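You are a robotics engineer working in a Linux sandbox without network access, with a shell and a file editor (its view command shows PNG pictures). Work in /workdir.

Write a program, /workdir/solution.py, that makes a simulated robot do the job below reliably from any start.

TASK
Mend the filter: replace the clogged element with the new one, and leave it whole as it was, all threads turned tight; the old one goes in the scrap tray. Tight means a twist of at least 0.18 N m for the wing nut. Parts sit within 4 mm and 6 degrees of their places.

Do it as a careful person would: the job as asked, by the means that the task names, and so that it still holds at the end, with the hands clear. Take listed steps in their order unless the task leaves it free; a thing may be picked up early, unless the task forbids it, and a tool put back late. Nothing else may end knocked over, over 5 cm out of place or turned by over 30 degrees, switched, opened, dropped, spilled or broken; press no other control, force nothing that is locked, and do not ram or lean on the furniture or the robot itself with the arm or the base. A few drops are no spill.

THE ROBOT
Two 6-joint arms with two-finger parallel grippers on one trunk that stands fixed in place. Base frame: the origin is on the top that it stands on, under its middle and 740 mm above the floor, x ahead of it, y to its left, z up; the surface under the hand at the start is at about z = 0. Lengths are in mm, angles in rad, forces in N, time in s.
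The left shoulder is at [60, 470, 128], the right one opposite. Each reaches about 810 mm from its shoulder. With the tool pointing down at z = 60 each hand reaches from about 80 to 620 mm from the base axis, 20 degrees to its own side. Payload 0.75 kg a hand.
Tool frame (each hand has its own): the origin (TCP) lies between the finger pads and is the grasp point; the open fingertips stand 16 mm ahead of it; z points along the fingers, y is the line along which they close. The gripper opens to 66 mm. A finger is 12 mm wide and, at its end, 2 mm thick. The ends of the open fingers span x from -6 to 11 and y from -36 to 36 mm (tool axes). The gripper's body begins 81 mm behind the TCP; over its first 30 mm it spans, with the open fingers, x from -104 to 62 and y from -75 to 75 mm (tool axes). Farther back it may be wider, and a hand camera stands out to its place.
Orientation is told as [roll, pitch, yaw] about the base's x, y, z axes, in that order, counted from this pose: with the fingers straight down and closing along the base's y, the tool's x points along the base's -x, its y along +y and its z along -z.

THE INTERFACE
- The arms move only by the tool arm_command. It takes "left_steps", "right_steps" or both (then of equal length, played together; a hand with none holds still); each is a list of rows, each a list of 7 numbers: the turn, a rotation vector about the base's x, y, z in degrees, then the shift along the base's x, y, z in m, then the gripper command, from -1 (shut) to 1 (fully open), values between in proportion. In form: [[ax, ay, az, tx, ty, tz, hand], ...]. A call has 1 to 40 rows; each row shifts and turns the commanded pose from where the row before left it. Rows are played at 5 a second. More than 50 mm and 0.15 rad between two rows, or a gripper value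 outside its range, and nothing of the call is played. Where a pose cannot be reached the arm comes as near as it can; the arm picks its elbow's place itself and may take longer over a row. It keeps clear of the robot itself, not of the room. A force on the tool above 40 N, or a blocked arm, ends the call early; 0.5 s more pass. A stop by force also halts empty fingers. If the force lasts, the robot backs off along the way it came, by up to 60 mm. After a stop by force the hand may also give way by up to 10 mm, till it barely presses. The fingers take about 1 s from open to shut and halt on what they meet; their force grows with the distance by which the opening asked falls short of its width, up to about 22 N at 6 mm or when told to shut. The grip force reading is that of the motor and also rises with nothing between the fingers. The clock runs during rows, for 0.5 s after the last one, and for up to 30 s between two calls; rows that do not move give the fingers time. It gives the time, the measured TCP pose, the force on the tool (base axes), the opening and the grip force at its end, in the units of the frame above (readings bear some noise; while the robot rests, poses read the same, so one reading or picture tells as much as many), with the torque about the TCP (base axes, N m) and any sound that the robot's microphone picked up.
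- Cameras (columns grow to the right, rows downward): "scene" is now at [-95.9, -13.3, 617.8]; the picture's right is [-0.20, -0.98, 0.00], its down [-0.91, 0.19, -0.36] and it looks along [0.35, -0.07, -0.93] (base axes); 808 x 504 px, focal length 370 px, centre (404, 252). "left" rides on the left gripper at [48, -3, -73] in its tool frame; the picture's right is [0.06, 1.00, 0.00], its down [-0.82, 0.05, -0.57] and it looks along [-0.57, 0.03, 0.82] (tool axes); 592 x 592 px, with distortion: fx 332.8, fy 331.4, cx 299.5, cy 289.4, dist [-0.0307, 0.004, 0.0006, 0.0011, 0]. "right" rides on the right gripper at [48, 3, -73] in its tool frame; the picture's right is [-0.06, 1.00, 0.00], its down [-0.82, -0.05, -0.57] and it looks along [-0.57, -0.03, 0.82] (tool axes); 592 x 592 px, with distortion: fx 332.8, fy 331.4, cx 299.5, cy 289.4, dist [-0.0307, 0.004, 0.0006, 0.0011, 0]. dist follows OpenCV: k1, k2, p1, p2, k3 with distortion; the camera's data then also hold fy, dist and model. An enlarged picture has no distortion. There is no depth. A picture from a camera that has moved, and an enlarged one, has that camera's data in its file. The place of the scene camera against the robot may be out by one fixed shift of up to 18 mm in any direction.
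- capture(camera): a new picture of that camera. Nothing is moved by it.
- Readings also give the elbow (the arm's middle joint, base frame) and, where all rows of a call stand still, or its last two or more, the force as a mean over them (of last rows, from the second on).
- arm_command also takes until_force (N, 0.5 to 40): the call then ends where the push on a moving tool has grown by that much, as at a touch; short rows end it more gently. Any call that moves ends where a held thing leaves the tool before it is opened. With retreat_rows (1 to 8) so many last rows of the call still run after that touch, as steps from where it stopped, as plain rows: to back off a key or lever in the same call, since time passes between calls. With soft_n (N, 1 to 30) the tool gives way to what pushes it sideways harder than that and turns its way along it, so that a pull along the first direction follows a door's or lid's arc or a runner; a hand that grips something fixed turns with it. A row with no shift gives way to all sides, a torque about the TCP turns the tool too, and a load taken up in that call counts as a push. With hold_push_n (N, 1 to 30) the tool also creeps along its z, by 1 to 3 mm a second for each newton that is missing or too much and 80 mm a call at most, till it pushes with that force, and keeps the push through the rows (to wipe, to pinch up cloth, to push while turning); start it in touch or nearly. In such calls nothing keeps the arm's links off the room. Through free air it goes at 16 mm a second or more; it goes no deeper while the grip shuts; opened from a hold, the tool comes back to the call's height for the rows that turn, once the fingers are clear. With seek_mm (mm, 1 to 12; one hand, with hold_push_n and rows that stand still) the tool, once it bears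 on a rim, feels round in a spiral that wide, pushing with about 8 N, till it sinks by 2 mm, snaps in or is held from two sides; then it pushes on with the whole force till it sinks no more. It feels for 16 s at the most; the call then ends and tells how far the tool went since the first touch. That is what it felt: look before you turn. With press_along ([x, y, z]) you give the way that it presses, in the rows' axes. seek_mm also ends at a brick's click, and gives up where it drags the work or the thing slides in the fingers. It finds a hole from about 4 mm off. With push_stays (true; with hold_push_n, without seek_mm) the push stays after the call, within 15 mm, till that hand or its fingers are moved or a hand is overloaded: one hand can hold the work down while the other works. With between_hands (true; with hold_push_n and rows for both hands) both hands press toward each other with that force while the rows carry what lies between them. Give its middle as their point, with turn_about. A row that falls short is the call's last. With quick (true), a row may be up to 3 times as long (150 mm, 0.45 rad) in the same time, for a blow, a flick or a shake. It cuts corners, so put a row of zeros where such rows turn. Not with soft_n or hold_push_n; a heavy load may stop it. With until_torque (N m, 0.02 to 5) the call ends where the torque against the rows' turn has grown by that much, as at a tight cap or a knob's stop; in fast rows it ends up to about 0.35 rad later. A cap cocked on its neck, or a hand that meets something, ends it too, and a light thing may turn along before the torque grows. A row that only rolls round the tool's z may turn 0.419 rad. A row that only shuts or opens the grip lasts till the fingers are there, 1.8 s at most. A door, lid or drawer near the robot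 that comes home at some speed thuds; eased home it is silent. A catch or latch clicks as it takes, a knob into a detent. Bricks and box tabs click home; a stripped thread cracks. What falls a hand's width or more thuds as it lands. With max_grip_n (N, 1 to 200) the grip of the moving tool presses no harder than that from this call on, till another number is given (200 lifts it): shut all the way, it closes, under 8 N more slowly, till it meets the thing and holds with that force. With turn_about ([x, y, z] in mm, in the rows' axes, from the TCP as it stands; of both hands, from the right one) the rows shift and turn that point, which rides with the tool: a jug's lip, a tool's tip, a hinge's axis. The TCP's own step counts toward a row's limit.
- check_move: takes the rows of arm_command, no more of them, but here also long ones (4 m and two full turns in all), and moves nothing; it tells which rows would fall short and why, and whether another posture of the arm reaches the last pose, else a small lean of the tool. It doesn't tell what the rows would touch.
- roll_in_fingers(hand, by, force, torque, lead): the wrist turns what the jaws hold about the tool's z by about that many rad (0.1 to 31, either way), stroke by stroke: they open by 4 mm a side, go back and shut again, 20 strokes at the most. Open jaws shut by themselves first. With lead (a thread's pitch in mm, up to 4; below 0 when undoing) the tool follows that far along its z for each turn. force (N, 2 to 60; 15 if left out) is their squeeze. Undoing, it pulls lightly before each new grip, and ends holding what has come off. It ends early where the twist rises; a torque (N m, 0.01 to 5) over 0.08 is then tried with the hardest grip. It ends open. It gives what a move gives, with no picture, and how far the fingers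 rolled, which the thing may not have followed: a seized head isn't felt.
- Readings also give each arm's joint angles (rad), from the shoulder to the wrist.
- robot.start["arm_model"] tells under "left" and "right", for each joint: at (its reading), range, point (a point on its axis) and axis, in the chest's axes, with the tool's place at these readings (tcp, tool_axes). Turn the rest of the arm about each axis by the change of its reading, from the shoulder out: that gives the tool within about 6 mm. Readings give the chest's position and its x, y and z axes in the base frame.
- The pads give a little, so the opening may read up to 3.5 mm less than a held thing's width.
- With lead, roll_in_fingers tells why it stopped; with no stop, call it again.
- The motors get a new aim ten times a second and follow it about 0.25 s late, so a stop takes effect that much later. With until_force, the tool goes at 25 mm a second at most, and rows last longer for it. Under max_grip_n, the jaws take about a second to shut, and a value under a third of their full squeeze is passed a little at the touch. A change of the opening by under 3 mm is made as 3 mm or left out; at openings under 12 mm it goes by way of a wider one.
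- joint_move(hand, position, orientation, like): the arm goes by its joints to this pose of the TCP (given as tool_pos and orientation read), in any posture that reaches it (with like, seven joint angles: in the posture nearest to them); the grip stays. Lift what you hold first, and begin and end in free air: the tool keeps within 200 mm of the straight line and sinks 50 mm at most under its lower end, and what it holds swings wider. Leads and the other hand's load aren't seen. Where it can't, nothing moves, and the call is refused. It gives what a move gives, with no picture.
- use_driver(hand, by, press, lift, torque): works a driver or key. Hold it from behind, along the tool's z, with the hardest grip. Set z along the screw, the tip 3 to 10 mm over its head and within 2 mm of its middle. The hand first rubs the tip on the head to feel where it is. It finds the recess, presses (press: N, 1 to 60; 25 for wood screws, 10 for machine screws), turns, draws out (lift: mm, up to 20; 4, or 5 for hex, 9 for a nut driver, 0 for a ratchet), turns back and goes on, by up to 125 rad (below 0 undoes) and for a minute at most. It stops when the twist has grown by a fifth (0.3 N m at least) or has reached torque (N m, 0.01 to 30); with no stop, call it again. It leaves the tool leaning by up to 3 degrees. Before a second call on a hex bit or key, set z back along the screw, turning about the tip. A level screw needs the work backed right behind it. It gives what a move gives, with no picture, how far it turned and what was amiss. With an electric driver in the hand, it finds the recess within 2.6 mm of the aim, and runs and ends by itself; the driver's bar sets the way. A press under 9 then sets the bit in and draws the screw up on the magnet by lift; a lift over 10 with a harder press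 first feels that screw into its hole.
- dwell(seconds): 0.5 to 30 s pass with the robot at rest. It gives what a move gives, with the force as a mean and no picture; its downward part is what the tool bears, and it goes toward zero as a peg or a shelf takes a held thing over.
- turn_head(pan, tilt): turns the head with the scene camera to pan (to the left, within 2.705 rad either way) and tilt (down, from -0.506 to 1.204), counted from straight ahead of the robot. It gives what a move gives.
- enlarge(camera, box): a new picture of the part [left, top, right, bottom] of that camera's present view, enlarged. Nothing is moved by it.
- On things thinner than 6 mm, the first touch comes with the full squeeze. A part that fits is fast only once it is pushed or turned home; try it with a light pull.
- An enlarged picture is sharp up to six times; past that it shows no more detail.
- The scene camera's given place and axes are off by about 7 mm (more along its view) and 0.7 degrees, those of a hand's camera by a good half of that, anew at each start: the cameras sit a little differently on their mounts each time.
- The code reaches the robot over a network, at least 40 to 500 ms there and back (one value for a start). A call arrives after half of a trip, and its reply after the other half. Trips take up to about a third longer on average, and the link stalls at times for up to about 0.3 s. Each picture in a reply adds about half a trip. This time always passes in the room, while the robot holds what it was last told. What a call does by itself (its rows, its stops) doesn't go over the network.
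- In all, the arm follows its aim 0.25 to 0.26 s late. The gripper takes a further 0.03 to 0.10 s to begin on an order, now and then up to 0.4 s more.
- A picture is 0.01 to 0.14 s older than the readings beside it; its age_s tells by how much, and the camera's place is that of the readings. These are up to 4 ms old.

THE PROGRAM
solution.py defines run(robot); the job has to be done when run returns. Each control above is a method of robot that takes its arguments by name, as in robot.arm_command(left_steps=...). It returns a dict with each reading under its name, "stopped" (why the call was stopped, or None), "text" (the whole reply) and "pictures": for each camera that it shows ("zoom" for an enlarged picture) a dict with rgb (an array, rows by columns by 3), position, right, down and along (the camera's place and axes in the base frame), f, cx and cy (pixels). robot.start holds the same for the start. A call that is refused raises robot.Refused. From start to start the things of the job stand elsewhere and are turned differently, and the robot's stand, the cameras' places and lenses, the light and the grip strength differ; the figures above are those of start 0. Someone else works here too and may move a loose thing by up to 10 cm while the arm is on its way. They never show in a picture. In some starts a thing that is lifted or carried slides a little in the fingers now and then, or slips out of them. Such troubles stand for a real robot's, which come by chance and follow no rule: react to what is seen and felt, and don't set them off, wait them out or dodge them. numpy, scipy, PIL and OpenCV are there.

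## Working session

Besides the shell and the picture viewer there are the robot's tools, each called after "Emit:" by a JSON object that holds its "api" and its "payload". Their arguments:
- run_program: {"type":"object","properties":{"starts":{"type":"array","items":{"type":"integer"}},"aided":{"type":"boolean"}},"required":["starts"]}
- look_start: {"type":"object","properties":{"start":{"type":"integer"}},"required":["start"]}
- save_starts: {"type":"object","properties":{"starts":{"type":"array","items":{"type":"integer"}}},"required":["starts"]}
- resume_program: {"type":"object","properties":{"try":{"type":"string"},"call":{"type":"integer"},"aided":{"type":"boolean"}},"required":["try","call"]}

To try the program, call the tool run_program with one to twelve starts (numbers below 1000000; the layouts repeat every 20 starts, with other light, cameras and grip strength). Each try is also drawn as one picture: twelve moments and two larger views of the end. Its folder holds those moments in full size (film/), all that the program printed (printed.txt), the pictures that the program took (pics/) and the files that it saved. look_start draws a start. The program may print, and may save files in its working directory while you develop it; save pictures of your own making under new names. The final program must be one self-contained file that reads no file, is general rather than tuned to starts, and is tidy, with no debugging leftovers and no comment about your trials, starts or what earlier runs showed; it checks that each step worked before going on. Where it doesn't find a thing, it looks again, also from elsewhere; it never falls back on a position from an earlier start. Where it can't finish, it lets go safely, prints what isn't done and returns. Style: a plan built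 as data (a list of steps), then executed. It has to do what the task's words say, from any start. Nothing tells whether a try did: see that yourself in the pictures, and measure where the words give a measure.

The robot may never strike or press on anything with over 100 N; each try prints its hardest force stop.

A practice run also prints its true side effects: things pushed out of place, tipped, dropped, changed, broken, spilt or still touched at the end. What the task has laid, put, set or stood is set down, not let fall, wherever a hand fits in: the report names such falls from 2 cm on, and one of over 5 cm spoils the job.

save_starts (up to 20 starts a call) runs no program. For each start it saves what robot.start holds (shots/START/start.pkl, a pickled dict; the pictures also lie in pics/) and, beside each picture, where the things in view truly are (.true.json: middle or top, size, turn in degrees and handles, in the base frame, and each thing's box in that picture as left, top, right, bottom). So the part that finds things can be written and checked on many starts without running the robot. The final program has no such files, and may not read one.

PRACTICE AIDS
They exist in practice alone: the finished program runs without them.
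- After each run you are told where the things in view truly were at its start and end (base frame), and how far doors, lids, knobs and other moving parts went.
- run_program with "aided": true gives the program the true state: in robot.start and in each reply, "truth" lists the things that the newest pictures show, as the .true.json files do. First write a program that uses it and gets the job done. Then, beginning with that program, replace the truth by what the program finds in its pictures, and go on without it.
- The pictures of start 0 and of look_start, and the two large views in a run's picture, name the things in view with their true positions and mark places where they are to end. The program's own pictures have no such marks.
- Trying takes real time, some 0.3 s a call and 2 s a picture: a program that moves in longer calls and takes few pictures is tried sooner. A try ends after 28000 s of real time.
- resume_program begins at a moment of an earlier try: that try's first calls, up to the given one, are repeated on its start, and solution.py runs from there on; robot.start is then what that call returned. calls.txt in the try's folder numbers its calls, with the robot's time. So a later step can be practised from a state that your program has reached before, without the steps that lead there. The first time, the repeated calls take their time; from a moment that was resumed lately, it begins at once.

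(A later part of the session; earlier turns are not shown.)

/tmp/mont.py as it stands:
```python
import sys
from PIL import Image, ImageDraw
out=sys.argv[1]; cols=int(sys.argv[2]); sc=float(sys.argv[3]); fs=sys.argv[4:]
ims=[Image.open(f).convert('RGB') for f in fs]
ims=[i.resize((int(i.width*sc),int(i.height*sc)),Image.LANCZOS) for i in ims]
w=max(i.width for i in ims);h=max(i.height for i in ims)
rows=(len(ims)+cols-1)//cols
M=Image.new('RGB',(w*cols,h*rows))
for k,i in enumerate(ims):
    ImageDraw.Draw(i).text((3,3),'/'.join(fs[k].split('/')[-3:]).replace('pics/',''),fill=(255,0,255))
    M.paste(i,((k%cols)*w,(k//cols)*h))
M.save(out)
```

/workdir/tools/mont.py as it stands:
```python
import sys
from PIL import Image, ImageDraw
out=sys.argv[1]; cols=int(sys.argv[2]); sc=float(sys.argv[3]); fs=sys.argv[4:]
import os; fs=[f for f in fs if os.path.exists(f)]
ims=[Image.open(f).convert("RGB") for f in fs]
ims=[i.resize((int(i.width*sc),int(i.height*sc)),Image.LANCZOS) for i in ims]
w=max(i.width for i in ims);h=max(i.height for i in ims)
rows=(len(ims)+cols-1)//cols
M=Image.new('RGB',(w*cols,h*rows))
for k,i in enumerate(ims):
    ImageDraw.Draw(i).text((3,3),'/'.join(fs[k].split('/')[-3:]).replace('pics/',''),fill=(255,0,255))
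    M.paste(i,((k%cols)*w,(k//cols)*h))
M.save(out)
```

```bash
cd /workdir && cat dev/wrap.py dev/x_drop.py dev/util.py dev/env.py mk.sh; ls runs | tail -30
```

```text
# ================= DEV WRAPPER
import pickle as _pk, sys as _sys, os as _os, time as _time, traceback as _tb, copy as _copy
np.set_printoptions(precision=1, suppress=True, linewidth=200)
exec(open('/workdir/dev/util.py').read())
np.set_printoptions(precision=1, suppress=True, linewidth=200)
import builtins as _bi
_TF = []
def print(*a, **k):
    if not _TF: _TF.append(open('trace.txt', 'w'))
    _bi.print(*a, file=_TF[0], flush=True)
    t = str(a[0]) if a else ''
    if t.startswith(('END', 'Not done', 'Traceback', '!', 'Done')) or (t.startswith('  ') and not t.startswith('    ')): _bi.print(f'[{_D.n}]', *a)
class _D: n = 0; log = []; job = None; k = 0; fits = []; t = 0; truth = {}
class _Robot:
    def __init__(s, r): s.r = r; s.start = r.start; s.Refused = r.Refused
    def __getattr__(s, name):
        def f(**k):
            _D.n += 1
            r = getattr(s.r, name)(**k)
            _D.t = r.get('t', _D.t)
            rec = {a: b for a, b in r.items() if a != 'pictures'}
            rec.update(n=_D.n, name=name, args=k); _D.log.append(rec)
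            for t in r.get('truth') or []:
                if 'centre' in t: _D.truth[t['name']] = (_D.n, t)
            if r.get('stopped') or 'seek_mm' in k or 'out of reach' in r.get('text', ''):
                h = 'left' if 'left_steps' in k or k.get('hand') == 'left' else 'right'
                print(f'    [{_D.n}] STOP', r.get('stopped'), '|', [l for l in r['text'].split('\n') if not l.startswith(('t:', 'left', 'right', 'chest', 'head', 'stopped'))], r.get(h + '_tool_pos'), r.get(h + '_contact_force'), r.get(h + '_moment'))
            return r
        return f
_locate = locate
_TN = {'wing nut': 'wing nut', 'cover': 'filter cover', 'spring': 'hold-down spring', 'new element': 'new element', 'clogged element': 'clogged element'}
def _truth(name):
    n, t = _D.truth.get(_TN.get(name, name), (None, None))
    return '' if t is None else f"TRUE[{n}] {t['centre'][:2]} z{t['foot_top_z']} yaw{t['yaw']} tilt{t['tilt']}"
def locate(view, bodies, own, starts, doubt, slack, pivot):
    t0 = _time.time()
    pose, share = _locate(view, bodies, own, starts, doubt, slack, pivot)
    fr = _sys._getframe(1)
    while fr.f_code.co_name in ('<genexpr>', 'best_of'): fr = fr.f_back
    who = fr.f_code.co_name; part = fr.f_locals.get('part') or (fr.f_locals['self'].held if who == 'see_load' else None)
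    part = part or next((p for p in _D.job.bench.parts.values() if p.shape is bodies[own][0]), None)
    name = part.name if part is not None and who != 'pin' else ''
    d = pose(pivot) - starts[0](pivot)
    print(f'    [{_D.n}] {_D.t:.0f}s {who} {name} share {share:.2f} moved {d} at {pose.p} tilt {np.degrees(pose.z[:2]) if pose.tilt < 30 or pose.tilt > 150 else round(pose.tilt)} yaw {np.degrees(pose.yaw):.0f}', _truth(name), f'({_time.time()-t0:.1f}s)')
    B = list(bodies); B[own] = (B[own][0], pose); _D.k += 1
    _os.makedirs('dbg', exist_ok=True)
    im = overlay(view, B, [own]); cv2.putText(im, f'{_D.n} {who} {name} {share:.2f}', (3, 18), 0, 0.6, (255, 255, 0), 2)
    cv2.imwrite(f'dbg/{_D.n:04d}_{_D.k:03d}_{who}.jpg', im[..., ::-1], [1, 88])
    _D.fits.append(dict(n=_D.n, who=who, name=name, cam=(view.camera.R, view.camera.p), gains=view.gains, own=own, doubt=doubt, slack=slack, pivot=pivot,
        starts=[(s.R, s.p) for s in starts], pose=(pose.R, pose.p), share=share,
        bodies=[([(s.points.astype(np.float32), s.colour, s.weight, s.facing) for s in S], (P.R, P.p)) for S, P in bodies]))
    return pose, share
def _trace(cls, name, after=None):
    f = getattr(cls, name)
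    def g(self, *a, **k):
        r = f(self, *a, **k)
        if after: after(self, a, k, r)
        return r
    setattr(cls, name, g)
def _show(h, what):
    print(f'    [{_D.n}] {_D.t:.0f}s {what} {h.side[0]} at {h.pose.p} yaw {np.degrees(h.pose.yaw):.0f} J6 {h.joints[5]:.2f} o {h.opening} F {h.reading("contact_force")} M {h.reading("moment").tolist()}',
          f'load {h.load.p} {np.degrees(h.load.z[:2])}' if h.held else '', 'off', h.offset, 'sag', (h.sag * 1000).round().astype(int))
_trace(Hand, 'settle', lambda s, a, k, r: _show(s, f'settle miss {s.pose.p - a[0].p}'))
_trace(Hand, 'touch_down', lambda s, a, k, r: _show(s, f'touch_down {r}'))
_trace(Hand, 'ease_to', lambda s, a, k, r: _show(s, f'ease_to {r} miss {s.pose.p - a[0].p}'))
_trace(Hand, 'set_opening', lambda s, a, k, r: _show(s, f'opening'))
_trace(Job, 'cross', lambda s, a, k, r: _show(a[0], f'cross miss {a[0].pose.p - a[1].p}'))
_trace(Hand, 'roll', lambda s, a, k, r: _show(s, f'roll {a[0]:.1f} {r}'))
_trace(Hand, 'turn_on', lambda s, a, k, r: print(f'    [{_D.n}] turn_on J6 {s.joints[5]:.3f} M {s.twist} o {s.opening}'))
_trace(Job, 'twist_home', lambda s, a, k, r: print(f'! twist_home {r} M {a[0].twist} friction {a[1]:.2f}'))
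_trace(Bench, 'route', lambda s, a, k, r: a[1] is a[0].pose and print('    route', a[0].name, a[1].p, f'tilt {a[1].tilt:.0f} yaw {np.degrees(a[1].yaw):.0f}', a[2] and a[2].p, r and (r.hand.side, r.last_lean, round(np.degrees(r.pose.yaw)))))
_trace(Bench, 'landing', lambda s, a, k, r: print('    landing', k, r and (r[0], a[0].lean, round(np.degrees(r[1].yaw)))))
_init = Job.__init__
def _i(self, robot): _init(self, robot); _D.job = self
Job.__init__ = _i
_carry = carry_out
def _snap(job):
    H = [{k: v for k, v in h.__dict__.items() if k in ('lens', 'lens_share', 'gains', 'skew', 'offset', 'in_hand', 'gripped', 'lean', 'knows_filter', 'resting', 'sag', 'command', 'command_known', 'grip')} for h in job.hands]
    enc = lambda v: ('POSE', v.R, v.p) if isinstance(v, Pose) else v
    return dict(hands=[{k: _copy.deepcopy(enc(v)) for k, v in h.items()} for h in H], held=[h.held and h.held.name for h in job.hands],
        bench={k: _copy.deepcopy(enc(v)) for k, v in job.bench.__dict__.items() if k in ('filter', 'tray', 'leaflet', 'head', 'scene_shift', 'gains', 'bad_spots')},
        parts={n: {k: _copy.deepcopy(enc(v)) for k, v in p.__dict__.items() if k in ('place', 'pose')} for n, p in job.bench.parts.items()},
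        state={k: v for k, v in job.link.state.items() if k != 'pictures'})
_D.snaps = {}
def carry_out(job, action, names, **kw):
    k = [i for i, s in enumerate(PLAN) if s[1] is action and s[2] == names][0]
    print(f'=== STEP {k} at call {_D.n}, t={_D.t}'); _D.snaps[k] = (_D.n, _snap(job))
    return _carry(job, action, names, **kw)
def restore(robot, run_name, step):
    """A job in the state that an earlier run had before a step."""
    S = _pk.load(open(f'/workdir/runs/{run_name}/snaps.pkl', 'rb')); n, s = S['snaps'][step]; _D.n = n
    start = dict(s['state']); start['pictures'] = S['pictures']; start.update({k: v for k, v in robot.start.items() if k != 'pictures'})
    robot.start = start
    job = Job(robot); dec = lambda v: Pose(v[1], v[2]) if isinstance(v, tuple) and len(v) == 3 and isinstance(v[0], str) else v
    for h, d, held in zip(job.hands, s['hands'], s['held']):
        h.__dict__.update({k: dec(v) for k, v in d.items()}); h.held = held and job.bench.parts[held]
    job.bench.__dict__.update({k: dec(v) for k, v in s['bench'].items()})
    for n, d in s['parts'].items(): job.bench.parts[n].__dict__.update({k: dec(v) for k, v in d.items()})
    for p in job.bench.parts.values():
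        if p.pose is None: p.place = None
    if S['overview']:
        v = View.__new__(View); v.__dict__.update(S['overview']); v.rgb = v.rgb.astype(np.float32); v.camera = Pose(*v.camera); job.bench.overview = v
    return job
_run = run
def run(robot):
    r = _Robot(robot); t0 = _time.time(); c0 = _time.process_time()
    try: (dev_run if 'dev_run' in globals() else _run)(r)
    except Exception: print(_tb.format_exc())
    finally:
        print(f'END calls {_D.n} sim {_D.t} real {_time.time()-t0:.0f} cpu {_time.process_time()-c0:.0f}')
        _pk.dump(_D.log, open('log.pkl', 'wb')); _pk.dump(_D.fits, open('fits.pkl', 'wb'))
        ov = _D.job and _D.job.bench.overview
        _D.job and _D.snaps.setdefault('end', (_D.n, _snap(_D.job)))
        _pk.dump(dict(snaps=_D.snaps, pictures=r.start.get('pictures'), overview=ov and {**ov.__dict__, 'rgb': ov.rgb.astype(np.float16), 'camera': (ov.camera.R, ov.camera.p)}), open('snaps.pkl', 'wb'))

# practice only: lets each part fall once on its way
_cross0 = Job.cross
class _F: done = set(); rng = None; names = ('wing nut', 'cover', 'spring', 'new element', 'clogged element'); p = 0.6
def _cross(self, hand, goal):
    if _F.rng is None: _F.rng = np.random.default_rng(int(abs(self.link.robot.start['left_tool_pos'][0]) * 1000 + abs(self.link.robot.start['right_tool_pos'][1]) * 77) + 5)
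    part = hand.held
    if part and part.name in _F.names and part.name not in _F.done and apart(hand.pose.p, goal.p) > 110:
        _F.done.add(part.name)
        if _F.rng.random() < _F.p:
            way = self.bench.crossing(hand, goal)
            ok = [k for k in range(2, len(way) - 1) if apart(hand.forward(way[k])[0].p + hand.offset, self.bench.filter.p) > 95] or [len(way) - 2]
            k = _F.rng.choice(ok)
            way = way[:k + 1]; way[-1] = way[-1] + np.array([0, 0, 0, _F.rng.uniform(-0.4, 0.4), _F.rng.uniform(-0.5, 0.5), 0])
            hand.through(way)
            print(f'! DROP {part.name} from {hand.load.p}')
            hand.set_opening(66); hand.set_opening(0)
            hand.resting = False
            self.feel_grip(hand)
    return _cross0(self, hand, goal)
Job.cross = _cross
import json,pickle,glob,os,sys
from PIL import Image
np.set_printoptions(precision=2,suppress=True,linewidth=200)
def load(f,gains=(1.,1.,1.)):
    p=json.load(open(f[:-4]+'.json')); p['rgb']=np.array(Image.open(f).convert('RGB')); return View(p,gains)
def overlay(v,bodies,owns=None,sc=1,crop=None):
    im=np.clip(v.rgb,0,255).astype(np.uint8); im=cv2.resize(im,None,fx=sc,fy=sc,interpolation=cv2.INTER_CUBIC)
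    for o in (owns if owns is not None else range(len(bodies))):
        for s,pl,n in outline_points(v,bodies,o):
            px=v.project(bodies[o][1](pl)); off,cl=find_borders(v,px,n,s.colour,3)
            for u,ok in zip((px+0.5)*sc-0.5,(cl>0.3)&(abs(off)<1.5)):
                cv2.circle(im,tuple(np.round(u*8).astype(int)),6,(255,0,255) if ok else (255,0,0),-1,cv2.LINE_AA,3)
    if crop is not None:
        c=np.array(crop)*sc; im=im[int(max(c[1],0)):int(c[3]),int(max(c[0],0)):int(c[2])]
    return im
def sheet(ims,cols,out='/tmp/a.png',labels=None):
    h=max(i.shape[0] for i in ims); w=max(i.shape[1] for i in ims); rows=-(-len(ims)//cols)
    M=np.zeros((h*rows,w*cols,3),np.uint8)
    for k,i in enumerate(ims):
        i=np.ascontiguousarray(i)
        if labels: cv2.putText(i,str(labels[k]),(3,14),0,0.45,(255,255,0),1,cv2.LINE_AA)
        M[k//cols*h:k//cols*h+i.shape[0],k%cols*w:k%cols*w+i.shape[1]]=i
    Image.fromarray(M).save(out)
def calibrate(views,poses,build,d,free,rounds=4,reach=4,prior=3.0,posefree=True):
    """views[i] sees build(d,i) (list of solids) at poses[i]; fits dims and poses together"""
    from scipy.optimize import least_squares
    from scipy.sparse import lil_matrix
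    d=dict(d); d0=dict(d)
    for it in range(rounds):
        rows=[];rhs=[];W=[];n=len(free)+6*len(views)
        for i,v in enumerate(views):
            S=build(d,i); Sd=[build({**d,k:d[k]+0.05},i) for k in free]
            for s,pl,nm in outline_points(v,[(S,poses[i])],0):
                si=[j for j,x in enumerate(S) if x is s][0]
                # locate each sample between two vertices
                hull=cv2.convexHull(v.project(poses[i](s.points)).astype(np.float32),returnPoints=False)[:,0]
                A=s.points[hull];Bv=s.points[np.roll(hull,-1)];e=Bv-A
                lam=np.clip(np.einsum('nkc,kc->nk',pl[:,None]-A,e)/(np.sum(e*e,1)+1e-9),0,1)
                k=np.argmin(np.linalg.norm(A+lam[...,None]*e-pl[:,None],axis=2),1); l=lam[np.arange(len(pl)),k][:,None]
                px=v.project(poses[i](pl)); off,cl=find_borders(v,px,nm,s.colour,reach)
                Jm=np.zeros((len(pl),n))
                for j in range(len(free)):
                    P=Sd[j][si].points; q=P[hull[k]]*(1-l)+P[np.roll(hull,-1)[k]]*l
                    Jm[:,j]=np.sum((v.project(poses[i](q))-px)*nm,1)/0.05
                for j in range(6):
                    x=np.zeros(6);x[j]=0.01
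                    Jm[:,len(free)+6*i+j]=np.sum((v.project(poses[i].turned(rot(np.radians(x[3:])),poses[i].p).shifted(x[:3])(pl))-px)*nm,1)/0.01
                rows.append(Jm);rhs.append(off);W.append(ramp(cl,0.2,0.5)*s.weight/(1+(off/(reach/4))**2))
        Jm=np.vstack(rows);r=np.concatenate(rhs);W=np.concatenate(W)
        reg=np.r_[np.full(len(free),1/prior**2),np.tile(1/np.array(posefree if not isinstance(posefree,bool) else [30,30,30,10,10,10],float)**2,len(views))]
        x=np.linalg.solve((Jm.T*W)@Jm+np.diag(reg),(Jm.T*W)@r-np.r_[[(d[k]-d0[k])/prior**2 for k in free],np.zeros(6*len(views))])
        for j,k in enumerate(free): d[k]+=x[j]
        for i in range(len(views)):
            y=x[len(free)+6*i:][:6]; poses[i]=poses[i].turned(rot(np.radians(y[3:])),poses[i].p).shifted(y[:3])
    print('rms',np.sqrt(np.sum(W*r*r)/W.sum()).round(2),{k:round(float(d[k]),2) for k in free})
    return d
def looks(run):
    """(view, record, number) of every logged picture of a run"""
    files={}
    for f in sorted(glob.glob(f'runs/{run}/pics/*.json')):
        if 'true' in f: continue
        j=json.load(open(f)); files.setdefault((os.path.basename(f)[4:-5].split('_')[-1],tuple(np.round(j['position'],1)),round(j['f'],1),round(j.get('age_s',0),3)),[]).append(f[:-5]+'.png')
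    out={}
    for rec in pickle.load(open(f'runs/{run}/log.pkl','rb')):
        for c,p in rec['pictures'].items():
            k=(c,tuple(np.round(p['position'],1)),round(p['f'],1),round(p.get('age_s',0),3))
            if files.get(k):
                f=files[k].pop(0); out[int(os.path.basename(f).split('_')[0])]=(f,rec)
    return out
def seen(f,rec,gains=(1.,1.,1.)):
    v=load(f,gains)
    if 'cam' in rec: v.camera=Pose(*rec['cam'])
    return v
def refits(run, who=None, name=None):
    """(view, record, bodies, starts) of the logged fits of a run"""
    L=[r['n'] for r in pickle.load(open(f'/workdir/runs/{run}/log.pkl','rb')) if r['name'] in ('capture','enlarge')]
    F=sorted([f for f in glob.glob(f'/workdir/runs/{run}/pics/*.png') if not os.path.basename(f).startswith('000')], key=lambda f:int(os.path.basename(f).split('_')[0]))
    pic=dict(zip(L,F))
    for r in pickle.load(open(f'/workdir/runs/{run}/fits.pkl','rb')):
        if (who and r['who'] not in who) or (name and r['name']!=name) or r['n'] not in pic: continue
        v=load(pic[r['n']],r['gains']); v.camera=Pose(*r['cam'])
        B=[([Solid(p.astype(float),c,w,f) for p,c,w,f in S],Pose(*P)) for S,P in r['bodies']]
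        yield v,r,B,[Pose(*s) for s in r['starts']]
import glob
for _f in sorted(glob.glob('/workdir/src/*.py')): exec(open(_f).read())
exec(open('/workdir/dev/util.py').read())
#!/bin/sh
# mk.sh            -> final program;  mk.sh dev [extra.py] -> with the logging wrapper
cd /workdir
if [ "$1" = dev ]; then cat src/*.py dev/wrap.py $2 > solution.py; else cat src/*.py > solution.py; fi
python3 -c "import ast;ast.parse(open('solution.py').read())" && wc -l solution.py
017_start6
017_start8
017_start9
018_start6
018_start8
019_start0
019_start1
019_start12
019_start13
019_start15
019_start16
019_start19
019_start2
019_start3
019_start4
019_start7
019_start9
020_start3
021_start0
021_start10
021_start13
021_start14
021_start16
021_start19
021_start2
021_start3
021_start4
021_start6
021_start7
021_start8
```

```bash
cd /workdir && for s in 10 6 19 3 7 13 14 16 2 8; do echo "== $s"; grep -v "^    " runs/021_start$s/trace.txt | cut -c1-150 | tail -22; done
```

```text
== 10
! DROP wing nut from [ 66.6 -32.5 193.6]
  the wing nut has slipped out of the fingers
take the cover off
=== STEP 3 at call 138, t=191.2
! DROP cover from [ 206.4 -290.2  222.6]
  the cover has slipped out of the fingers
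take the spring off
=== STEP 4 at call 160, t=224.7
put the clogged element in the scrap tray
=== STEP 5 at call 182, t=258.9
! DROP clogged element from [206.5 262.5  90.3]
  the clogged element has slipped out of the fingers
  the clogged element is not to be seen
  the clogged element is not to be seen
  the clogged element is not to be seen
  the clogged element is not to be seen
  the clogged element is not to be seen
  the clogged element is not to be seen
  the clogged element is not to be seen
Not done: put the clogged element in the scrap tray; fit the new element; put the spring back; put the cover back; put the wing nut on; tighten the wi
=== STEP 11 at call 709, t=886.7
END calls 710 sim 895.6 real 905 cpu 71
== 6
take the cover off
=== STEP 3 at call 153, t=207.2
! DROP cover from [204.9  15.  204.2]
  the cover has slipped out of the fingers
take the spring off
=== STEP 4 at call 172, t=240.4
! DROP spring from [191.7 255.6 107.3]
  the spring has slipped out of the fingers
put the clogged element in the scrap tray
=== STEP 5 at call 192, t=272.6
! DROP clogged element from [254.  385.3 145.3]
  the clogged element has slipped out of the fingers
  the clogged element is not to be seen
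  the clogged element is not to be seen
  the clogged element is not to be seen
  the clogged element is not to be seen
  the clogged element is not to be seen
  the clogged element is not to be seen
  the clogged element is not to be seen
Not done: put the clogged element in the scrap tray; fit the new element; put the spring back; put the cover back; put the wing nut on; tighten the wi
=== STEP 11 at call 770, t=919.8
END calls 771 sim 926.2 real 966 cpu 85
== 19
take the cover off
=== STEP 3 at call 134, t=186.5
! DROP cover from [ 287.9 -150.1  107.4]
  the cover has slipped out of the fingers
take the spring off
=== STEP 4 at call 154, t=222.7
! DROP spring from [106.6  33.6 117.8]
  the spring has slipped out of the fingers
put the clogged element in the scrap tray
=== STEP 5 at call 194, t=268.3
! DROP clogged element from [262.8 176.4 115.4]
  the clogged element has slipped out of the fingers
  the clogged element is not to be seen
  the clogged element is not to be seen
  the clogged element is not to be seen
  the clogged element is not to be seen
  the clogged element is not to be seen
  the clogged element is not to be seen
  the clogged element is not to be seen
Not done: put the clogged element in the scrap tray; fit the new element; put the spring back; put the cover back; put the wing nut on; tighten the wi
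=== STEP 11 at call 826, t=971.7
END calls 827 sim 981.2 real 1021 cpu 112
== 3
take the spring off
=== STEP 4 at call 179, t=273.4
! DROP spring from [228.7 196.2 211.4]
  the spring has slipped out of the fingers
put the clogged element in the scrap tray
=== STEP 5 at call 200, t=311.3
  the clogged element has slipped out of the fingers
fit the new element
=== STEP 6 at call 256, t=391.8
put the spring back
=== STEP 7 at call 300, t=453.2
  the arm does not reach so far
  the arm does not reach so far
  the arm does not reach so far
  the arm does not reach so far
  the arm does not reach so far
  the arm does not reach so far
  the arm does not reach so far
  the arm does not reach so far
Not done: put the spring back; put the cover back; put the wing nut on; tighten the wing nut; take the hands clear
=== STEP 11 at call 300, t=453.2
END calls 301 sim 464.0 real 461 cpu 27
== 7
! DROP clogged element from [285.8 109.8 194.2]
  the clogged element has slipped out of the fingers
  the clogged element is not where it was
fit the new element
=== STEP 6 at call 279, t=405.6
put the spring back
=== STEP 7 at call 325, t=467.9
put the cover back
=== STEP 8 at call 353, t=505.0
put the wing nut on
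=== STEP 9 at call 394, t=562.6
  the wing nut is out of reach
  the wing nut is out of reach
  the wing nut is out of reach
  the wing nut is out of reach
  the wing nut is out of reach
  the wing nut is out of reach
  the wing nut is out of reach
  the wing nut is out of reach
Not done: put the wing nut on; tighten the wing nut; take the hands clear
=== STEP 11 at call 773, t=1013.4
END calls 774 sim 1023.6 real 1053 cpu 140
== 13
=== STEP 5 at call 192, t=277.3
fit the new element
=== STEP 6 at call 232, t=349.1
! DROP new element from [ 164.2 -118.1  186.6]
  the new element has slipped out of the fingers
put the spring back
=== STEP 7 at call 301, t=445.1
put the cover back
=== STEP 8 at call 336, t=489.3
put the wing nut on
=== STEP 9 at call 413, t=603.0
  the wing nut is out of reach
  the wing nut is out of reach
  the wing nut is out of reach
  the wing nut is out of reach
  the wing nut is out of reach
  the wing nut is out of reach
  the wing nut is out of reach
  the wing nut is out of reach
Not done: put the wing nut on; tighten the wing nut; take the hands clear
=== STEP 11 at call 442, t=609.7
END calls 442 sim 609.7 real 655 cpu 49
== 14
! DROP spring from [ 441.6 -145.5  128.7]
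  the spring has slipped out of the fingers
  the spring is not to be seen
put the clogged element in the scrap tray
=== STEP 5 at call 446, t=551.5
fit the new element
=== STEP 6 at call 472, t=600.0
! DROP new element from [ 382.  -179.1  186.9]
  the new element has slipped out of the fingers
put the spring back
=== STEP 7 at call 551, t=701.3
  the spring is out of reach
  the spring is not where it was
  the spring is not where it was
  the spring is not where it was
  the spring is out of reach
  the spring is out of reach
  the spring is not where it was
  the spring is not where it was
Not done: put the spring back; put the cover back; put the wing nut on; tighten the wing nut; take the hands clear
=== STEP 11 at call 1163, t=1338.2
END calls 1164 sim 1344.3 real 1314 cpu 148
== 16
get the hands' cameras ready
=== STEP 0 at call 0, t=0
look over the bench
=== STEP 1 at call 4, t=4.3
unscrew the wing nut
=== STEP 2 at call 14, t=5.9
! DROP wing nut from [ 186.7 -168.7  207.5]
  the wing nut has slipped out of the fingers
take the cover off
=== STEP 3 at call 206, t=299.4
! DROP cover from [ 424.6 -150.9  196.9]
  the cover has slipped out of the fingers
  the cover is not to be seen
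  the cover is not to be seen
  the cover is not to be seen
  the cover is not to be seen
  the cover is not to be seen
  the cover is not to be seen
  the cover is not to be seen
Not done: take the cover off; take the spring off; put the clogged element in the scrap tray; fit the new element; put the spring back; put the cover 
=== STEP 11 at call 679, t=978.9
END calls 680 sim 988.4 real 918 cpu 71
== 2
=== STEP 4 at call 239, t=324.8
! DROP spring from [119.5 181.7 187.7]
  the spring has slipped out of the fingers
  the spring is not to be seen
  the spring is not to be seen
put the clogged element in the scrap tray
=== STEP 5 at call 574, t=669.5
fit the new element
=== STEP 6 at call 597, t=711.2
put the spring back
=== STEP 7 at call 663, t=805.6
  the spring is out of reach
  the spring is not to be seen
  the spring is not where it was
  the arm does not reach so far
  the spring is not where it was
  the spring is not to be seen
  the spring is not to be seen
  the spring is not where it was
Not done: put the spring back; put the cover back; put the wing nut on; tighten the wing nut; take the hands clear
=== STEP 11 at call 1280, t=1440.9
END calls 1281 sim 1448.1 real 1456 cpu 189
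== 8
! DROP spring from [358.3 224.2  99.4]
  the spring has slipped out of the fingers
put the clogged element in the scrap tray
=== STEP 5 at call 249, t=346.2
! DROP clogged element from [212.7 184.8 204.5]
  the clogged element has slipped out of the fingers
fit the new element
=== STEP 6 at call 319, t=425.7
put the spring back
=== STEP 7 at call 378, t=498.8
put the cover back
=== STEP 8 at call 411, t=543.1
  the cover cannot be brought to its place
put the wing nut on
=== STEP 9 at call 607, t=818.9
tighten the wing nut
=== STEP 10 at call 626, t=844.3
! twist_home True M 0.49 friction 0.11
take the hands clear
=== STEP 11 at call 730, t=1040.2
Done: the filter is mended.
END calls 731 sim 1046.6 real 961 cpu 44
```

```bash
cd /workdir && grep -n "search_table clogged\|sight clogged" runs/021_start19/trace.txt | cut -c1-200 | head -40; grep -n "search_table clogged" runs/021_start10/trace.txt | cut -c1-200 | head -20;  grep -n "search_table clogged" runs/021_start6/trace.txt | cut -c1-200 | head -20
```

```text
232:    [199] 279s sight clogged element share 0.67 moved [-1.3  2.2  2.3] at [214.3  -4.2  42.3] tilt [ 1.4 -2.6] yaw 2 TRUE[199] [200.0, 0.0] z[40.0, 106.0] yaw-90.0 tilt0 (0.1s)
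235:    [201] 282s sight clogged element share 0.69 moved [-1.1  1.6 -1.2] at [214.7  -5.3  41.2] tilt [ 1.  -1.6] yaw 1 TRUE[201] [200.0, 0.0] z[40.0, 106.0] yaw-90.0 tilt0 (0.2s)
238:    [203] 284s sight clogged element share 0.57 moved [-1.5  2.2  0.3] at [214.2  -4.4  41.5] tilt [ 1.2 -2.2] yaw -1 TRUE[203] [200.0, 0.0] z[40.0, 106.0] yaw-90.0 tilt0 (0.0s)
252:    [218] 304s search_table clogged element share 0.16 moved [-3.3  0.8  4.8] at [369.9 126.9   4.8] tilt [ 0.2 -0.6] yaw -4 TRUE[218] [361.0, 135.0] z[-6.0, 62.0] yaw3.0 tilt90 (0.1s)
253:    [218] 304s search_table clogged element share 0.39 moved [-1.6  3.2  0.6] at [369.9 161.9  28.6] tilt 91 yaw -87 TRUE[218] [361.0, 135.0] z[-6.0, 62.0] yaw3.0 tilt90 (0.3s)
256:    [223] 307s search_table clogged element share 0.19 moved [-11.9  -0.3  -7.1] at [356.5 120.4  -7.1] tilt [-0.2  0.1] yaw -3 TRUE[223] [361.0, 135.0] z[-6.0, 62.0] yaw3.0 tilt90 (0.1s)
257:    [223] 307s search_table clogged element share 0.28 moved [ 0.8 -6.6 -2.9] at [367.2 147.2  24.7] tilt 90 yaw -87 TRUE[223] [361.0, 135.0] z[-6.0, 62.0] yaw3.0 tilt90 (0.5s)
258:    [224] 307s search_table clogged element share 0.11 moved [ -5.2  -2.9 -16.6] at [504.2 519.7 -16.6] tilt [0.2 0. ] yaw -0 TRUE[224] [361.0, 135.0] z[-6.0, 62.0] yaw3.0 tilt90 (0.0s)
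259:    [224] 307s search_table clogged element share 0.30 moved [ 5.4 13.4 13.2] at [491.1 513.2  40.6] tilt 90 yaw 44 TRUE[224] [361.0, 135.0] z[-6.0, 62.0] yaw3.0 tilt90 (0.4s)
260:    [225] 307s search_table clogged element share 0.04 moved [ -9.5 -14.8 -10.8] at [238.7 208.9 -10.8] tilt [-0. -0.] yaw 0 TRUE[225] [361.0, 135.0] z[-6.0, 62.0] yaw3.0 tilt90 (0.1s)
261:    [225] 307s search_table clogged element share 0.13 moved [-11.5 -20.5 -15.6] at [269.7 203.   11.9] tilt 90 yaw 180 TRUE[225] [361.0, 135.0] z[-6.0, 62.0] yaw3.0 tilt90 (0.9s)
264:    [230] 311s search_table clogged element share 0.20 moved [-1.6  0.1  6.9] at [369.4 131.5   6.9] tilt [ 0.2 -0.3] yaw -6 TRUE[230] [361.0, 135.0] z[-6.0, 62.0] yaw3.0 tilt90 (0.1s)
265:    [230] 311s search_table clogged element share 0.36 moved [ 0.2  3.2 -2.4] at [370.2 167.4  24.7] tilt 89 yaw -88 TRUE[230] [361.0, 135.0] z[-6.0, 62.0] yaw3.0 tilt90 (0.6s)
270:    [239] 318s search_table clogged element share 0.17 moved [5.4 0.8 7. ] at [370.4 138.9   7. ] tilt [-0.1 -0.1] yaw -6 TRUE[239] [361.0, 135.0] z[-6.0, 62.0] yaw3.0 tilt90 (0.2s)
271:    [239] 318s search_table clogged element share 0.35 moved [-0.6 -4.1 -1.4] at [363.1 166.9  26.2] tilt 90 yaw -88 TRUE[239] [361.0, 135.0] z[-6.0, 62.0] yaw3.0 tilt90 (1.4s)
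275:    [244] 326s search_table clogged element share 0.16 moved [-13.9  -4.3  -7.4] at [358.2 121.5  -7.4] tilt [ 0.2 -0.5] yaw -2 TRUE[244] [361.0, 135.0] z[-6.0, 62.0] yaw3.0 tilt90 (0.1s)
276:    [244] 326s search_table clogged element share 0.24 moved [ 6.2 -0.6 -6.1] at [380.7  92.   21.2] tilt 90 yaw 94 TRUE[244] [361.0, 135.0] z[-6.0, 62.0] yaw3.0 tilt90 (0.6s)
277:    [245] 326s search_table clogged element share 0.07 moved [ -0.1 -27.2 -27.4] at [274.8 231.9 -27.4] tilt [0. 0.] yaw 1 TRUE[245] [361.0, 135.0] z[-6.0, 62.0] yaw3.0 tilt90 (0.1s)
278:    [245] 326s search_table clogged element share 0.05 moved [  1.2 -21.5 -23.5] at [261.6 207.9   4. ] tilt 90 yaw 64 TRUE[245] [361.0, 135.0] z[-6.0, 62.0] yaw3.0 tilt90 (0.5s)
282:    [250] 331s search_table clogged element share 0.05 moved [14.  -7.6 -1.1] at [262.6 213.5  -1.1] tilt [-0.6  0.3] yaw 0 TRUE[250] [361.0, 135.0] z[-6.0, 62.0] yaw3.0 tilt90 (0.1s)
283:    [250] 331s search_table clogged element share 0.27 moved [  0.9 -12.6 -11. ] at [282.1 209.   16.5] tilt 90 yaw -180 TRUE[250] [361.0, 135.0] z[-6.0, 62.0] yaw3.0 tilt90 (0.4s)
284:    [251] 331s search_table clogged element share 0.07 moved [ 4.3 -9.7 -6.5] at [360.5 106.9  -6.5] tilt [-0.2  0.1] yaw -2 TRUE[251] [361.0, 135.0] z[-6.0, 62.0] yaw3.0 tilt90 (0.1s)
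285:    [251] 331s search_table clogged element share 0.18 moved [11.5 13.7 14. ] at [369.   97.4  41.9] tilt 91 yaw 92 TRUE[251] [361.0, 135.0] z[-6.0, 62.0] yaw3.0 tilt90 (0.6s)
292:    [260] 345s search_table clogged element share 0.14 moved [13.7 24.1 19.5] at [256.7 191.9  19.5] tilt [-0.  0.] yaw -3 TRUE[260] [361.0, 135.0] z[-6.0, 62.0] yaw3.0 tilt90 (0.2s)
293:    [260] 345s search_table clogged element share 0.42 moved [-5.  19.8  7.5] at [271.  187.6  35. ] tilt 90 yaw -180 TRUE[260] [361.0, 135.0] z[-6.0, 62.0] yaw3.0 tilt90 (0.7s)
301:    [270] 363s search_table clogged element share 0.21 moved [-21.4  -5.    2.9] at [356.6 129.6   2.9] tilt [-1.1  0.1] yaw 8 TRUE[270] [361.0, 135.0] z[-6.0, 62.0] yaw3.0 tilt90 (0.1s)
302:    [270] 363s search_table clogged element share 0.35 moved [13.8  2.8  7.9] at [388.9 170.4  35.2] tilt 90 yaw -86 TRUE[270] [361.0, 135.0] z[-6.0, 62.0] yaw3.0 tilt90 (0.5s)
306:    [275] 368s search_table clogged element share 0.19 moved [-11.9  -2.6  -8.8] at [358.6 133.2  -8.8] tilt [ 0.3 -0.4] yaw 3 TRUE[275] [361.0, 135.0] z[-6.0, 62.0] yaw3.0 tilt90 (0.1s)
307:    [275] 368s search_table clogged element share 0.34 moved [ 5.3  1.9 -3.6] at [374.  170.4  23.8] tilt 90 yaw -87 TRUE[275] [361.0, 135.0] z[-6.0, 62.0] yaw3.0 tilt90 (0.9s)
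308:    [276] 368s search_table clogged element share 0.05 moved [ 38.5 -13.9   5.7] at [291.2 284.2   5.7] tilt [-0.  0.] yaw -2 TRUE[276] [361.0, 135.0] z[-6.0, 62.0] yaw3.0 tilt90 (0.2s)
309:    [276] 368s search_table clogged element share 0.04 moved [ 43.9 -17.    1.1] at [266.1 268.7  28.6] tilt 90 yaw 22 TRUE[276] [361.0, 135.0] z[-6.0, 62.0] yaw3.0 tilt90 (0.4s)
313:    [281] 373s search_table clogged element share 0.13 moved [-14.2  -2.2  -5.9] at [352.4 117.   -5.9] tilt [-0.3 -0.1] yaw -3 TRUE[281] [361.0, 135.0] z[-6.0, 62.0] yaw3.0 tilt90 (0.1s)
314:    [281] 373s search_table clogged element share 0.09 moved [-21.7  37.    0.8] at [329.  127.1  28.2] tilt 90 yaw 62 TRUE[281] [361.0, 135.0] z[-6.0, 62.0] yaw3.0 tilt90 (1.2s)
315:    [282] 373s search_table clogged element share 0.09 moved [-18.3 -13.3 -25.4] at [143.9 589.7 -25.4] tilt [0.  0.2] yaw 3 TRUE[282] [361.0, 135.0] z[-6.0, 62.0] yaw3.0 tilt90 (0.1s)
316:    [282] 373s search_table clogged element share 0.34 moved [15.6  7.8 19. ] at [210.8 608.5  46.1] tilt 89 yaw 176 TRUE[282] [361.0, 135.0] z[-6.0, 62.0] yaw3.0 tilt90 (0.7s)
317:    [283] 373s search_table clogged element share 0.02 moved [  5.1 -27.8 -22.4] at [244.6 294.  -22.4] tilt [ 0. -0.] yaw 0 TRUE[283] [361.0, 135.0] z[-6.0, 62.0] yaw3.0 tilt90 (0.1s)
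318:    [283] 373s search_table clogged element share 0.01 moved [-31.8  28.3  25. ] at [184.7 373.7  52.5] tilt 90 yaw -46 TRUE[283] [361.0, 135.0] z[-6.0, 62.0] yaw3.0 tilt90 (0.5s)
322:    [288] 384s search_table clogged element share 0.05 moved [ 7.3 -7.3 -3.8] at [174.1 196.5  -3.8] tilt [ 0. -0.] yaw 3 TRUE[288] [361.0, 135.0] z[-6.0, 62.0] yaw3.0 tilt90 (0.1s)
323:    [288] 384s search_table clogged element share 0.16 moved [24.4  1.2 -3. ] at [158.3 204.4  24.5] tilt 90 yaw 1 TRUE[288] [361.0, 135.0] z[-6.0, 62.0] yaw3.0 tilt90 (0.7s)
324:    [289] 384s search_table clogged element share 0.04 moved [ 12.4 -20.4  -7.2] at [ -7.2 132.   -7.2] tilt [-0.1 -0. ] yaw 2 TRUE[289] [361.0, 135.0] z[-6.0, 62.0] yaw3.0 tilt90 (0.1s)
230:    [211] 301s search_table clogged element share 0.12 moved [-11.4  -8.  -16.1] at [554.  487.8 -16.1] tilt [-0.   0.3] yaw -0 TRUE[211] [279.0, 200.0] z[-4.0, 67.0] yaw98.0 tilt90 (0.2s)
231:    [211] 301s search_table clogged element share 0.36 moved [11.9 19.6  7.7] at [594.  487.2  35.8] tilt 91 yaw 121 TRUE[211] [279.0, 200.0] z[-4.0, 67.0] yaw98.0 tilt90 (0.8s)
238:    [224] 311s search_table clogged element share 0.31 moved [-5.9  6.8  3.5] at [274.5 186.7   3.5] tilt [0.6 0.2] yaw -1 TRUE[224] [279.0, 200.0] z[-4.0, 67.0] yaw98.0 tilt90 (0.1s)
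239:    [224] 311s search_table clogged element share 0.15 moved [9.5 0.3 7.9] at [293.2 147.5  35.3] tilt 90 yaw 95 TRUE[224] [279.0, 200.0] z[-4.0, 67.0] yaw98.0 tilt90 (0.3s)
240:    [225] 311s search_table clogged element share 0.08 moved [-26.3 -24.2 -24.5] at [188.5 251.9 -24.5] tilt [0.  0.1] yaw 1 TRUE[225] [279.0, 200.0] z[-4.0, 67.0] yaw98.0 tilt90 (0.1s)
241:    [225] 311s search_table clogged element share 0.07 moved [  3.6 -16.9  -3.4] at [250.5 266.4  24.1] tilt 90 yaw -168 TRUE[225] [279.0, 200.0] z[-4.0, 67.0] yaw98.0 tilt90 (0.7s)
245:    [230] 316s search_table clogged element share 0.18 moved [-8.6 -6.4 -0.4] at [290.8 182.9  -0.4] tilt [ 0.5 -0.1] yaw 1 TRUE[230] [279.0, 200.0] z[-4.0, 67.0] yaw98.0 tilt90 (0.1s)
246:    [230] 316s search_table clogged element share 0.19 moved [-14.3   5.4  -1.8] at [318.3 197.3  25.7] tilt 90 yaw -175 TRUE[230] [279.0, 200.0] z[-4.0, 67.0] yaw98.0 tilt90 (0.5s)
250:    [235] 320s search_table clogged element share 0.14 moved [ -2.5 -12.  -16.7] at [313.4 187.1 -16.7] tilt [-0.5  0.3] yaw 3 TRUE[235] [279.0, 200.0] z[-4.0, 67.0] yaw98.0 tilt90 (0.1s)
251:    [235] 320s search_table clogged element share 0.17 moved [-30.6   3.6  -0. ] at [252.  200.6  27.4] tilt 90 yaw 4 TRUE[235] [279.0, 200.0] z[-4.0, 67.0] yaw98.0 tilt90 (0.4s)
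252:    [236] 320s search_table clogged element share 0.12 moved [12.6 20.6 16.6] at [307.5 160.8  16.6] tilt [-0.3 -0. ] yaw -1 TRUE[236] [279.0, 200.0] z[-4.0, 67.0] yaw98.0 tilt90 (0.2s)
253:    [236] 320s search_table clogged element share 0.27 moved [-3.3 14.  10. ] at [324.3 153.3  37.5] tilt 90 yaw 178 TRUE[236] [279.0, 200.0] z[-4.0, 67.0] yaw98.0 tilt90 (1.6s)
267:    [254] 351s search_table clogged element share 0.07 moved [14.8 12.5  6.3] at [280.6 185.3   6.3] tilt [ 0.1 -0.1] yaw -1 TRUE[254] [279.0, 200.0] z[-4.0, 67.0] yaw98.0 tilt90 (0.1s)
268:    [254] 351s search_table clogged element share 0.34 moved [10.5 26.5  5.5] at [308.9 204.4  33.2] tilt 90 yaw -171 TRUE[254] [279.0, 200.0] z[-4.0, 67.0] yaw98.0 tilt90 (0.4s)
278:    [267] 369s search_table clogged element share 0.03 moved [ -6.1 -10.2  -2.3] at [204.7 163.3  -2.3] tilt [-0.  0.] yaw 0 TRUE[267] [279.0, 200.0] z[-4.0, 67.0] yaw98.0 tilt90 (0.1s)
279:    [267] 369s search_table clogged element share 0.23 moved [ 5.9 -0.3  0.2] at [217.  140.3  26.7] tilt 88 yaw 91 TRUE[267] [279.0, 200.0] z[-4.0, 67.0] yaw98.0 tilt90 (0.8s)
290:    [283] 387s search_table clogged element share 0.13 moved [-10.3  -7.4 -17.1] at [555.2 488.5 -17.1] tilt [-0.1  0.2] yaw 1 TRUE[283] [279.0, 200.0] z[-4.0, 67.0] yaw98.0 tilt90 (0.1s)
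291:    [283] 387s search_table clogged element share 0.40 moved [ 8.4 17.  16.5] at [590.7 484.7  44.7] tilt 91 yaw 121 TRUE[283] [279.0, 200.0] z[-4.0, 67.0] yaw98.0 tilt90 (0.5s)
298:    [296] 397s search_table clogged element share 0.31 moved [-5.6 11.8  3.9] at [274.3 186.7   3.9] tilt [0.5 0.2] yaw 0 TRUE[296] [279.0, 200.0] z[-4.0, 67.0] yaw98.0 tilt90 (0.0s)
299:    [296] 397s search_table clogged element share 0.15 moved [8.8 4.1 8.6] at [288.5 212.1  36.2] tilt 90 yaw -89 TRUE[296] [279.0, 200.0] z[-4.0, 67.0] yaw98.0 tilt90 (0.3s)
238:    [217] 308s search_table clogged element share 0.20 moved [-5.  -9.5 -2.8] at [229.4 260.7  -2.8] tilt [ 0.1 -0. ] yaw -1 TRUE[217] [231.0, 281.0] z[-7.0, 70.0] yaw99.0 tilt90 (0.1s)
239:    [217] 308s search_table clogged element share 0.29 moved [-8.1  1.8 -3.8] at [193.7 267.   23.5] tilt 90 yaw 9 TRUE[217] [231.0, 281.0] z[-7.0, 70.0] yaw99.0 tilt90 (0.3s)
242:    [222] 311s search_table clogged element share 0.18 moved [ -5.3 -11.4  -5.3] at [231.3 258.6  -5.3] tilt [ 0.3 -0.5] yaw 1 TRUE[222] [231.0, 281.0] z[-7.0, 70.0] yaw99.0 tilt90 (0.0s)
243:    [222] 311s search_table clogged element share 0.27 moved [-10.2  -1.7  -1.5] at [193.6 267.9  25.9] tilt 90 yaw 0 TRUE[222] [231.0, 281.0] z[-7.0, 70.0] yaw99.0 tilt90 (0.3s)
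244:    [223] 311s search_table clogged element share 0.08 moved [-37.   -1.5 -22.8] at [272.2 305.4 -22.8] tilt [0.1 0.1] yaw 2 TRUE[223] [231.0, 281.0] z[-7.0, 70.0] yaw99.0 tilt90 (0.1s)
245:    [223] 311s search_table clogged element share 0.23 moved [ -5.8 -16.8 -13.8] at [271.  284.   13.7] tilt 90 yaw 11 TRUE[223] [231.0, 281.0] z[-7.0, 70.0] yaw99.0 tilt90 (0.8s)
246:    [224] 311s search_table clogged element share 0.02 moved [29.8  7.6 19.7] at [236.2 378.9  19.7] tilt [0. 0.] yaw 1 TRUE[224] [231.0, 281.0] z[-7.0, 70.0] yaw99.0 tilt90 (0.2s)
247:    [224] 311s search_table clogged element share 0.07 moved [22.5  0.8 12.4] at [222.2 339.7  39.8] tilt 90 yaw 78 TRUE[224] [231.0, 281.0] z[-7.0, 70.0] yaw99.0 tilt90 (0.7s)
250:    [229] 315s search_table clogged element share 0.18 moved [-4.5 -7.8 -1.8] at [228.3 261.4  -1.8] tilt [ 0.3 -0. ] yaw 1 TRUE[229] [231.0, 281.0] z[-7.0, 70.0] yaw99.0 tilt90 (0.1s)
251:    [229] 315s search_table clogged element share 0.34 moved [-7.   1.8 -2.6] at [193.4 265.9  24.8] tilt 90 yaw 9 TRUE[229] [231.0, 281.0] z[-7.0, 70.0] yaw99.0 tilt90 (0.3s)
252:    [230] 315s search_table clogged element share 0.07 moved [ 22.5 -21.   -1.8] at [204.6 339.6  -1.8] tilt [-0.   0.1] yaw -1 TRUE[230] [231.0, 281.0] z[-7.0, 70.0] yaw99.0 tilt90 (0.2s)
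253:    [230] 315s search_table clogged element share 0.07 moved [10.  11.7  9.4] at [192.7 405.3  36.8] tilt 90 yaw -91 TRUE[230] [231.0, 281.0] z[-7.0, 70.0] yaw99.0 tilt90 (0.9s)
258:    [239] 322s search_table clogged element share 0.08 moved [-10.8 -33.  -21.4] at [273.  297.8 -21.4] tilt [-0.3 -0.1] yaw 2 TRUE[239] [231.0, 281.0] z[-7.0, 70.0] yaw99.0 tilt90 (0.0s)
259:    [239] 322s search_table clogged element share 0.20 moved [ 13.6 -47.8  -9.7] at [329.5 289.6  17.8] tilt 90 yaw -168 TRUE[239] [231.0, 281.0] z[-7.0, 70.0] yaw99.0 tilt90 (0.3s)
260:    [240] 322s search_table clogged element share 0.17 moved [-10.9  -4.5   0.1] at [223.4 261.2   0.1] tilt [ 0.2 -0.3] yaw 5 TRUE[240] [231.0, 281.0] z[-7.0, 70.0] yaw99.0 tilt90 (0.0s)
261:    [240] 322s search_table clogged element share 0.31 moved [-9.6  1.9 -4.8] at [192.3 262.3  22.5] tilt 90 yaw 9 TRUE[240] [231.0, 281.0] z[-7.0, 70.0] yaw99.0 tilt90 (0.5s)
268:    [249] 331s search_table clogged element share 0.17 moved [  5.5 -13.8  -5. ] at [232.  256.9  -5. ] tilt [-0.3 -0.1] yaw -3 TRUE[249] [231.0, 281.0] z[-7.0, 70.0] yaw99.0 tilt90 (0.1s)
269:    [249] 331s search_table clogged element share 0.25 moved [  0.5   2.2 -13. ] at [193.9 272.5  13.8] tilt 89 yaw 1 TRUE[249] [231.0, 281.0] z[-7.0, 70.0] yaw99.0 tilt90 (0.4s)
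273:    [254] 336s search_table clogged element share 0.14 moved [-1.3  1.8  8.2] at [227.4 273.2   8.2] tilt [-0.7 -0.7] yaw -2 TRUE[254] [231.0, 281.0] z[-7.0, 70.0] yaw99.0 tilt90 (0.2s)
274:    [254] 336s search_table clogged element share 0.31 moved [1.3 0.6 0.9] at [197.1 265.7  29.1] tilt 91 yaw 10 TRUE[254] [231.0, 281.0] z[-7.0, 70.0] yaw99.0 tilt90 (1.0s)
```

```bash
cd /workdir && cat tools/pic.py; python3 tools/mont.py /tmp/a.png 3 0.6 $(python3 tools/pic.py 021_start19 218 zoom) $(python3 tools/pic.py 021_start19 270 zoom) $(python3 tools/pic.py 021_start10 224 zoom) $(python3 tools/pic.py 021_start10 236 zoom) $(python3 tools/pic.py 021_start6 217 zoom) $(python3 tools/pic.py 021_start6 249 zoom) $(python3 tools/pic.py 021_start19 199 zoom)  $(python3 tools/pic.py 021_start19 205 zoom) $(python3 tools/pic.py 021_start19 281 zoom)
```

```text
"""pic.py run n -> file of the first picture at or after call n (optionally of a kind)"""
import sys,pickle,glob,os
def pics(run):
    L=[r for r in pickle.load(open(f'/workdir/runs/{run}/log.pkl','rb')) if r['name'] in ('capture','enlarge')]
    F=sorted([f for f in glob.glob(f'/workdir/runs/{run}/pics/*.png') if not os.path.basename(f).startswith('000')], key=lambda f:int(os.path.basename(f).split('_')[0]))
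    return {r['n']:f for r,f in zip(L,F)}
if __name__=='__main__':
    P=pics(sys.argv[1]); kind=sys.argv[3] if len(sys.argv)>3 else ''
    print(next(f for n,f in P.items() if n>=int(sys.argv[2]) and kind in f))
```

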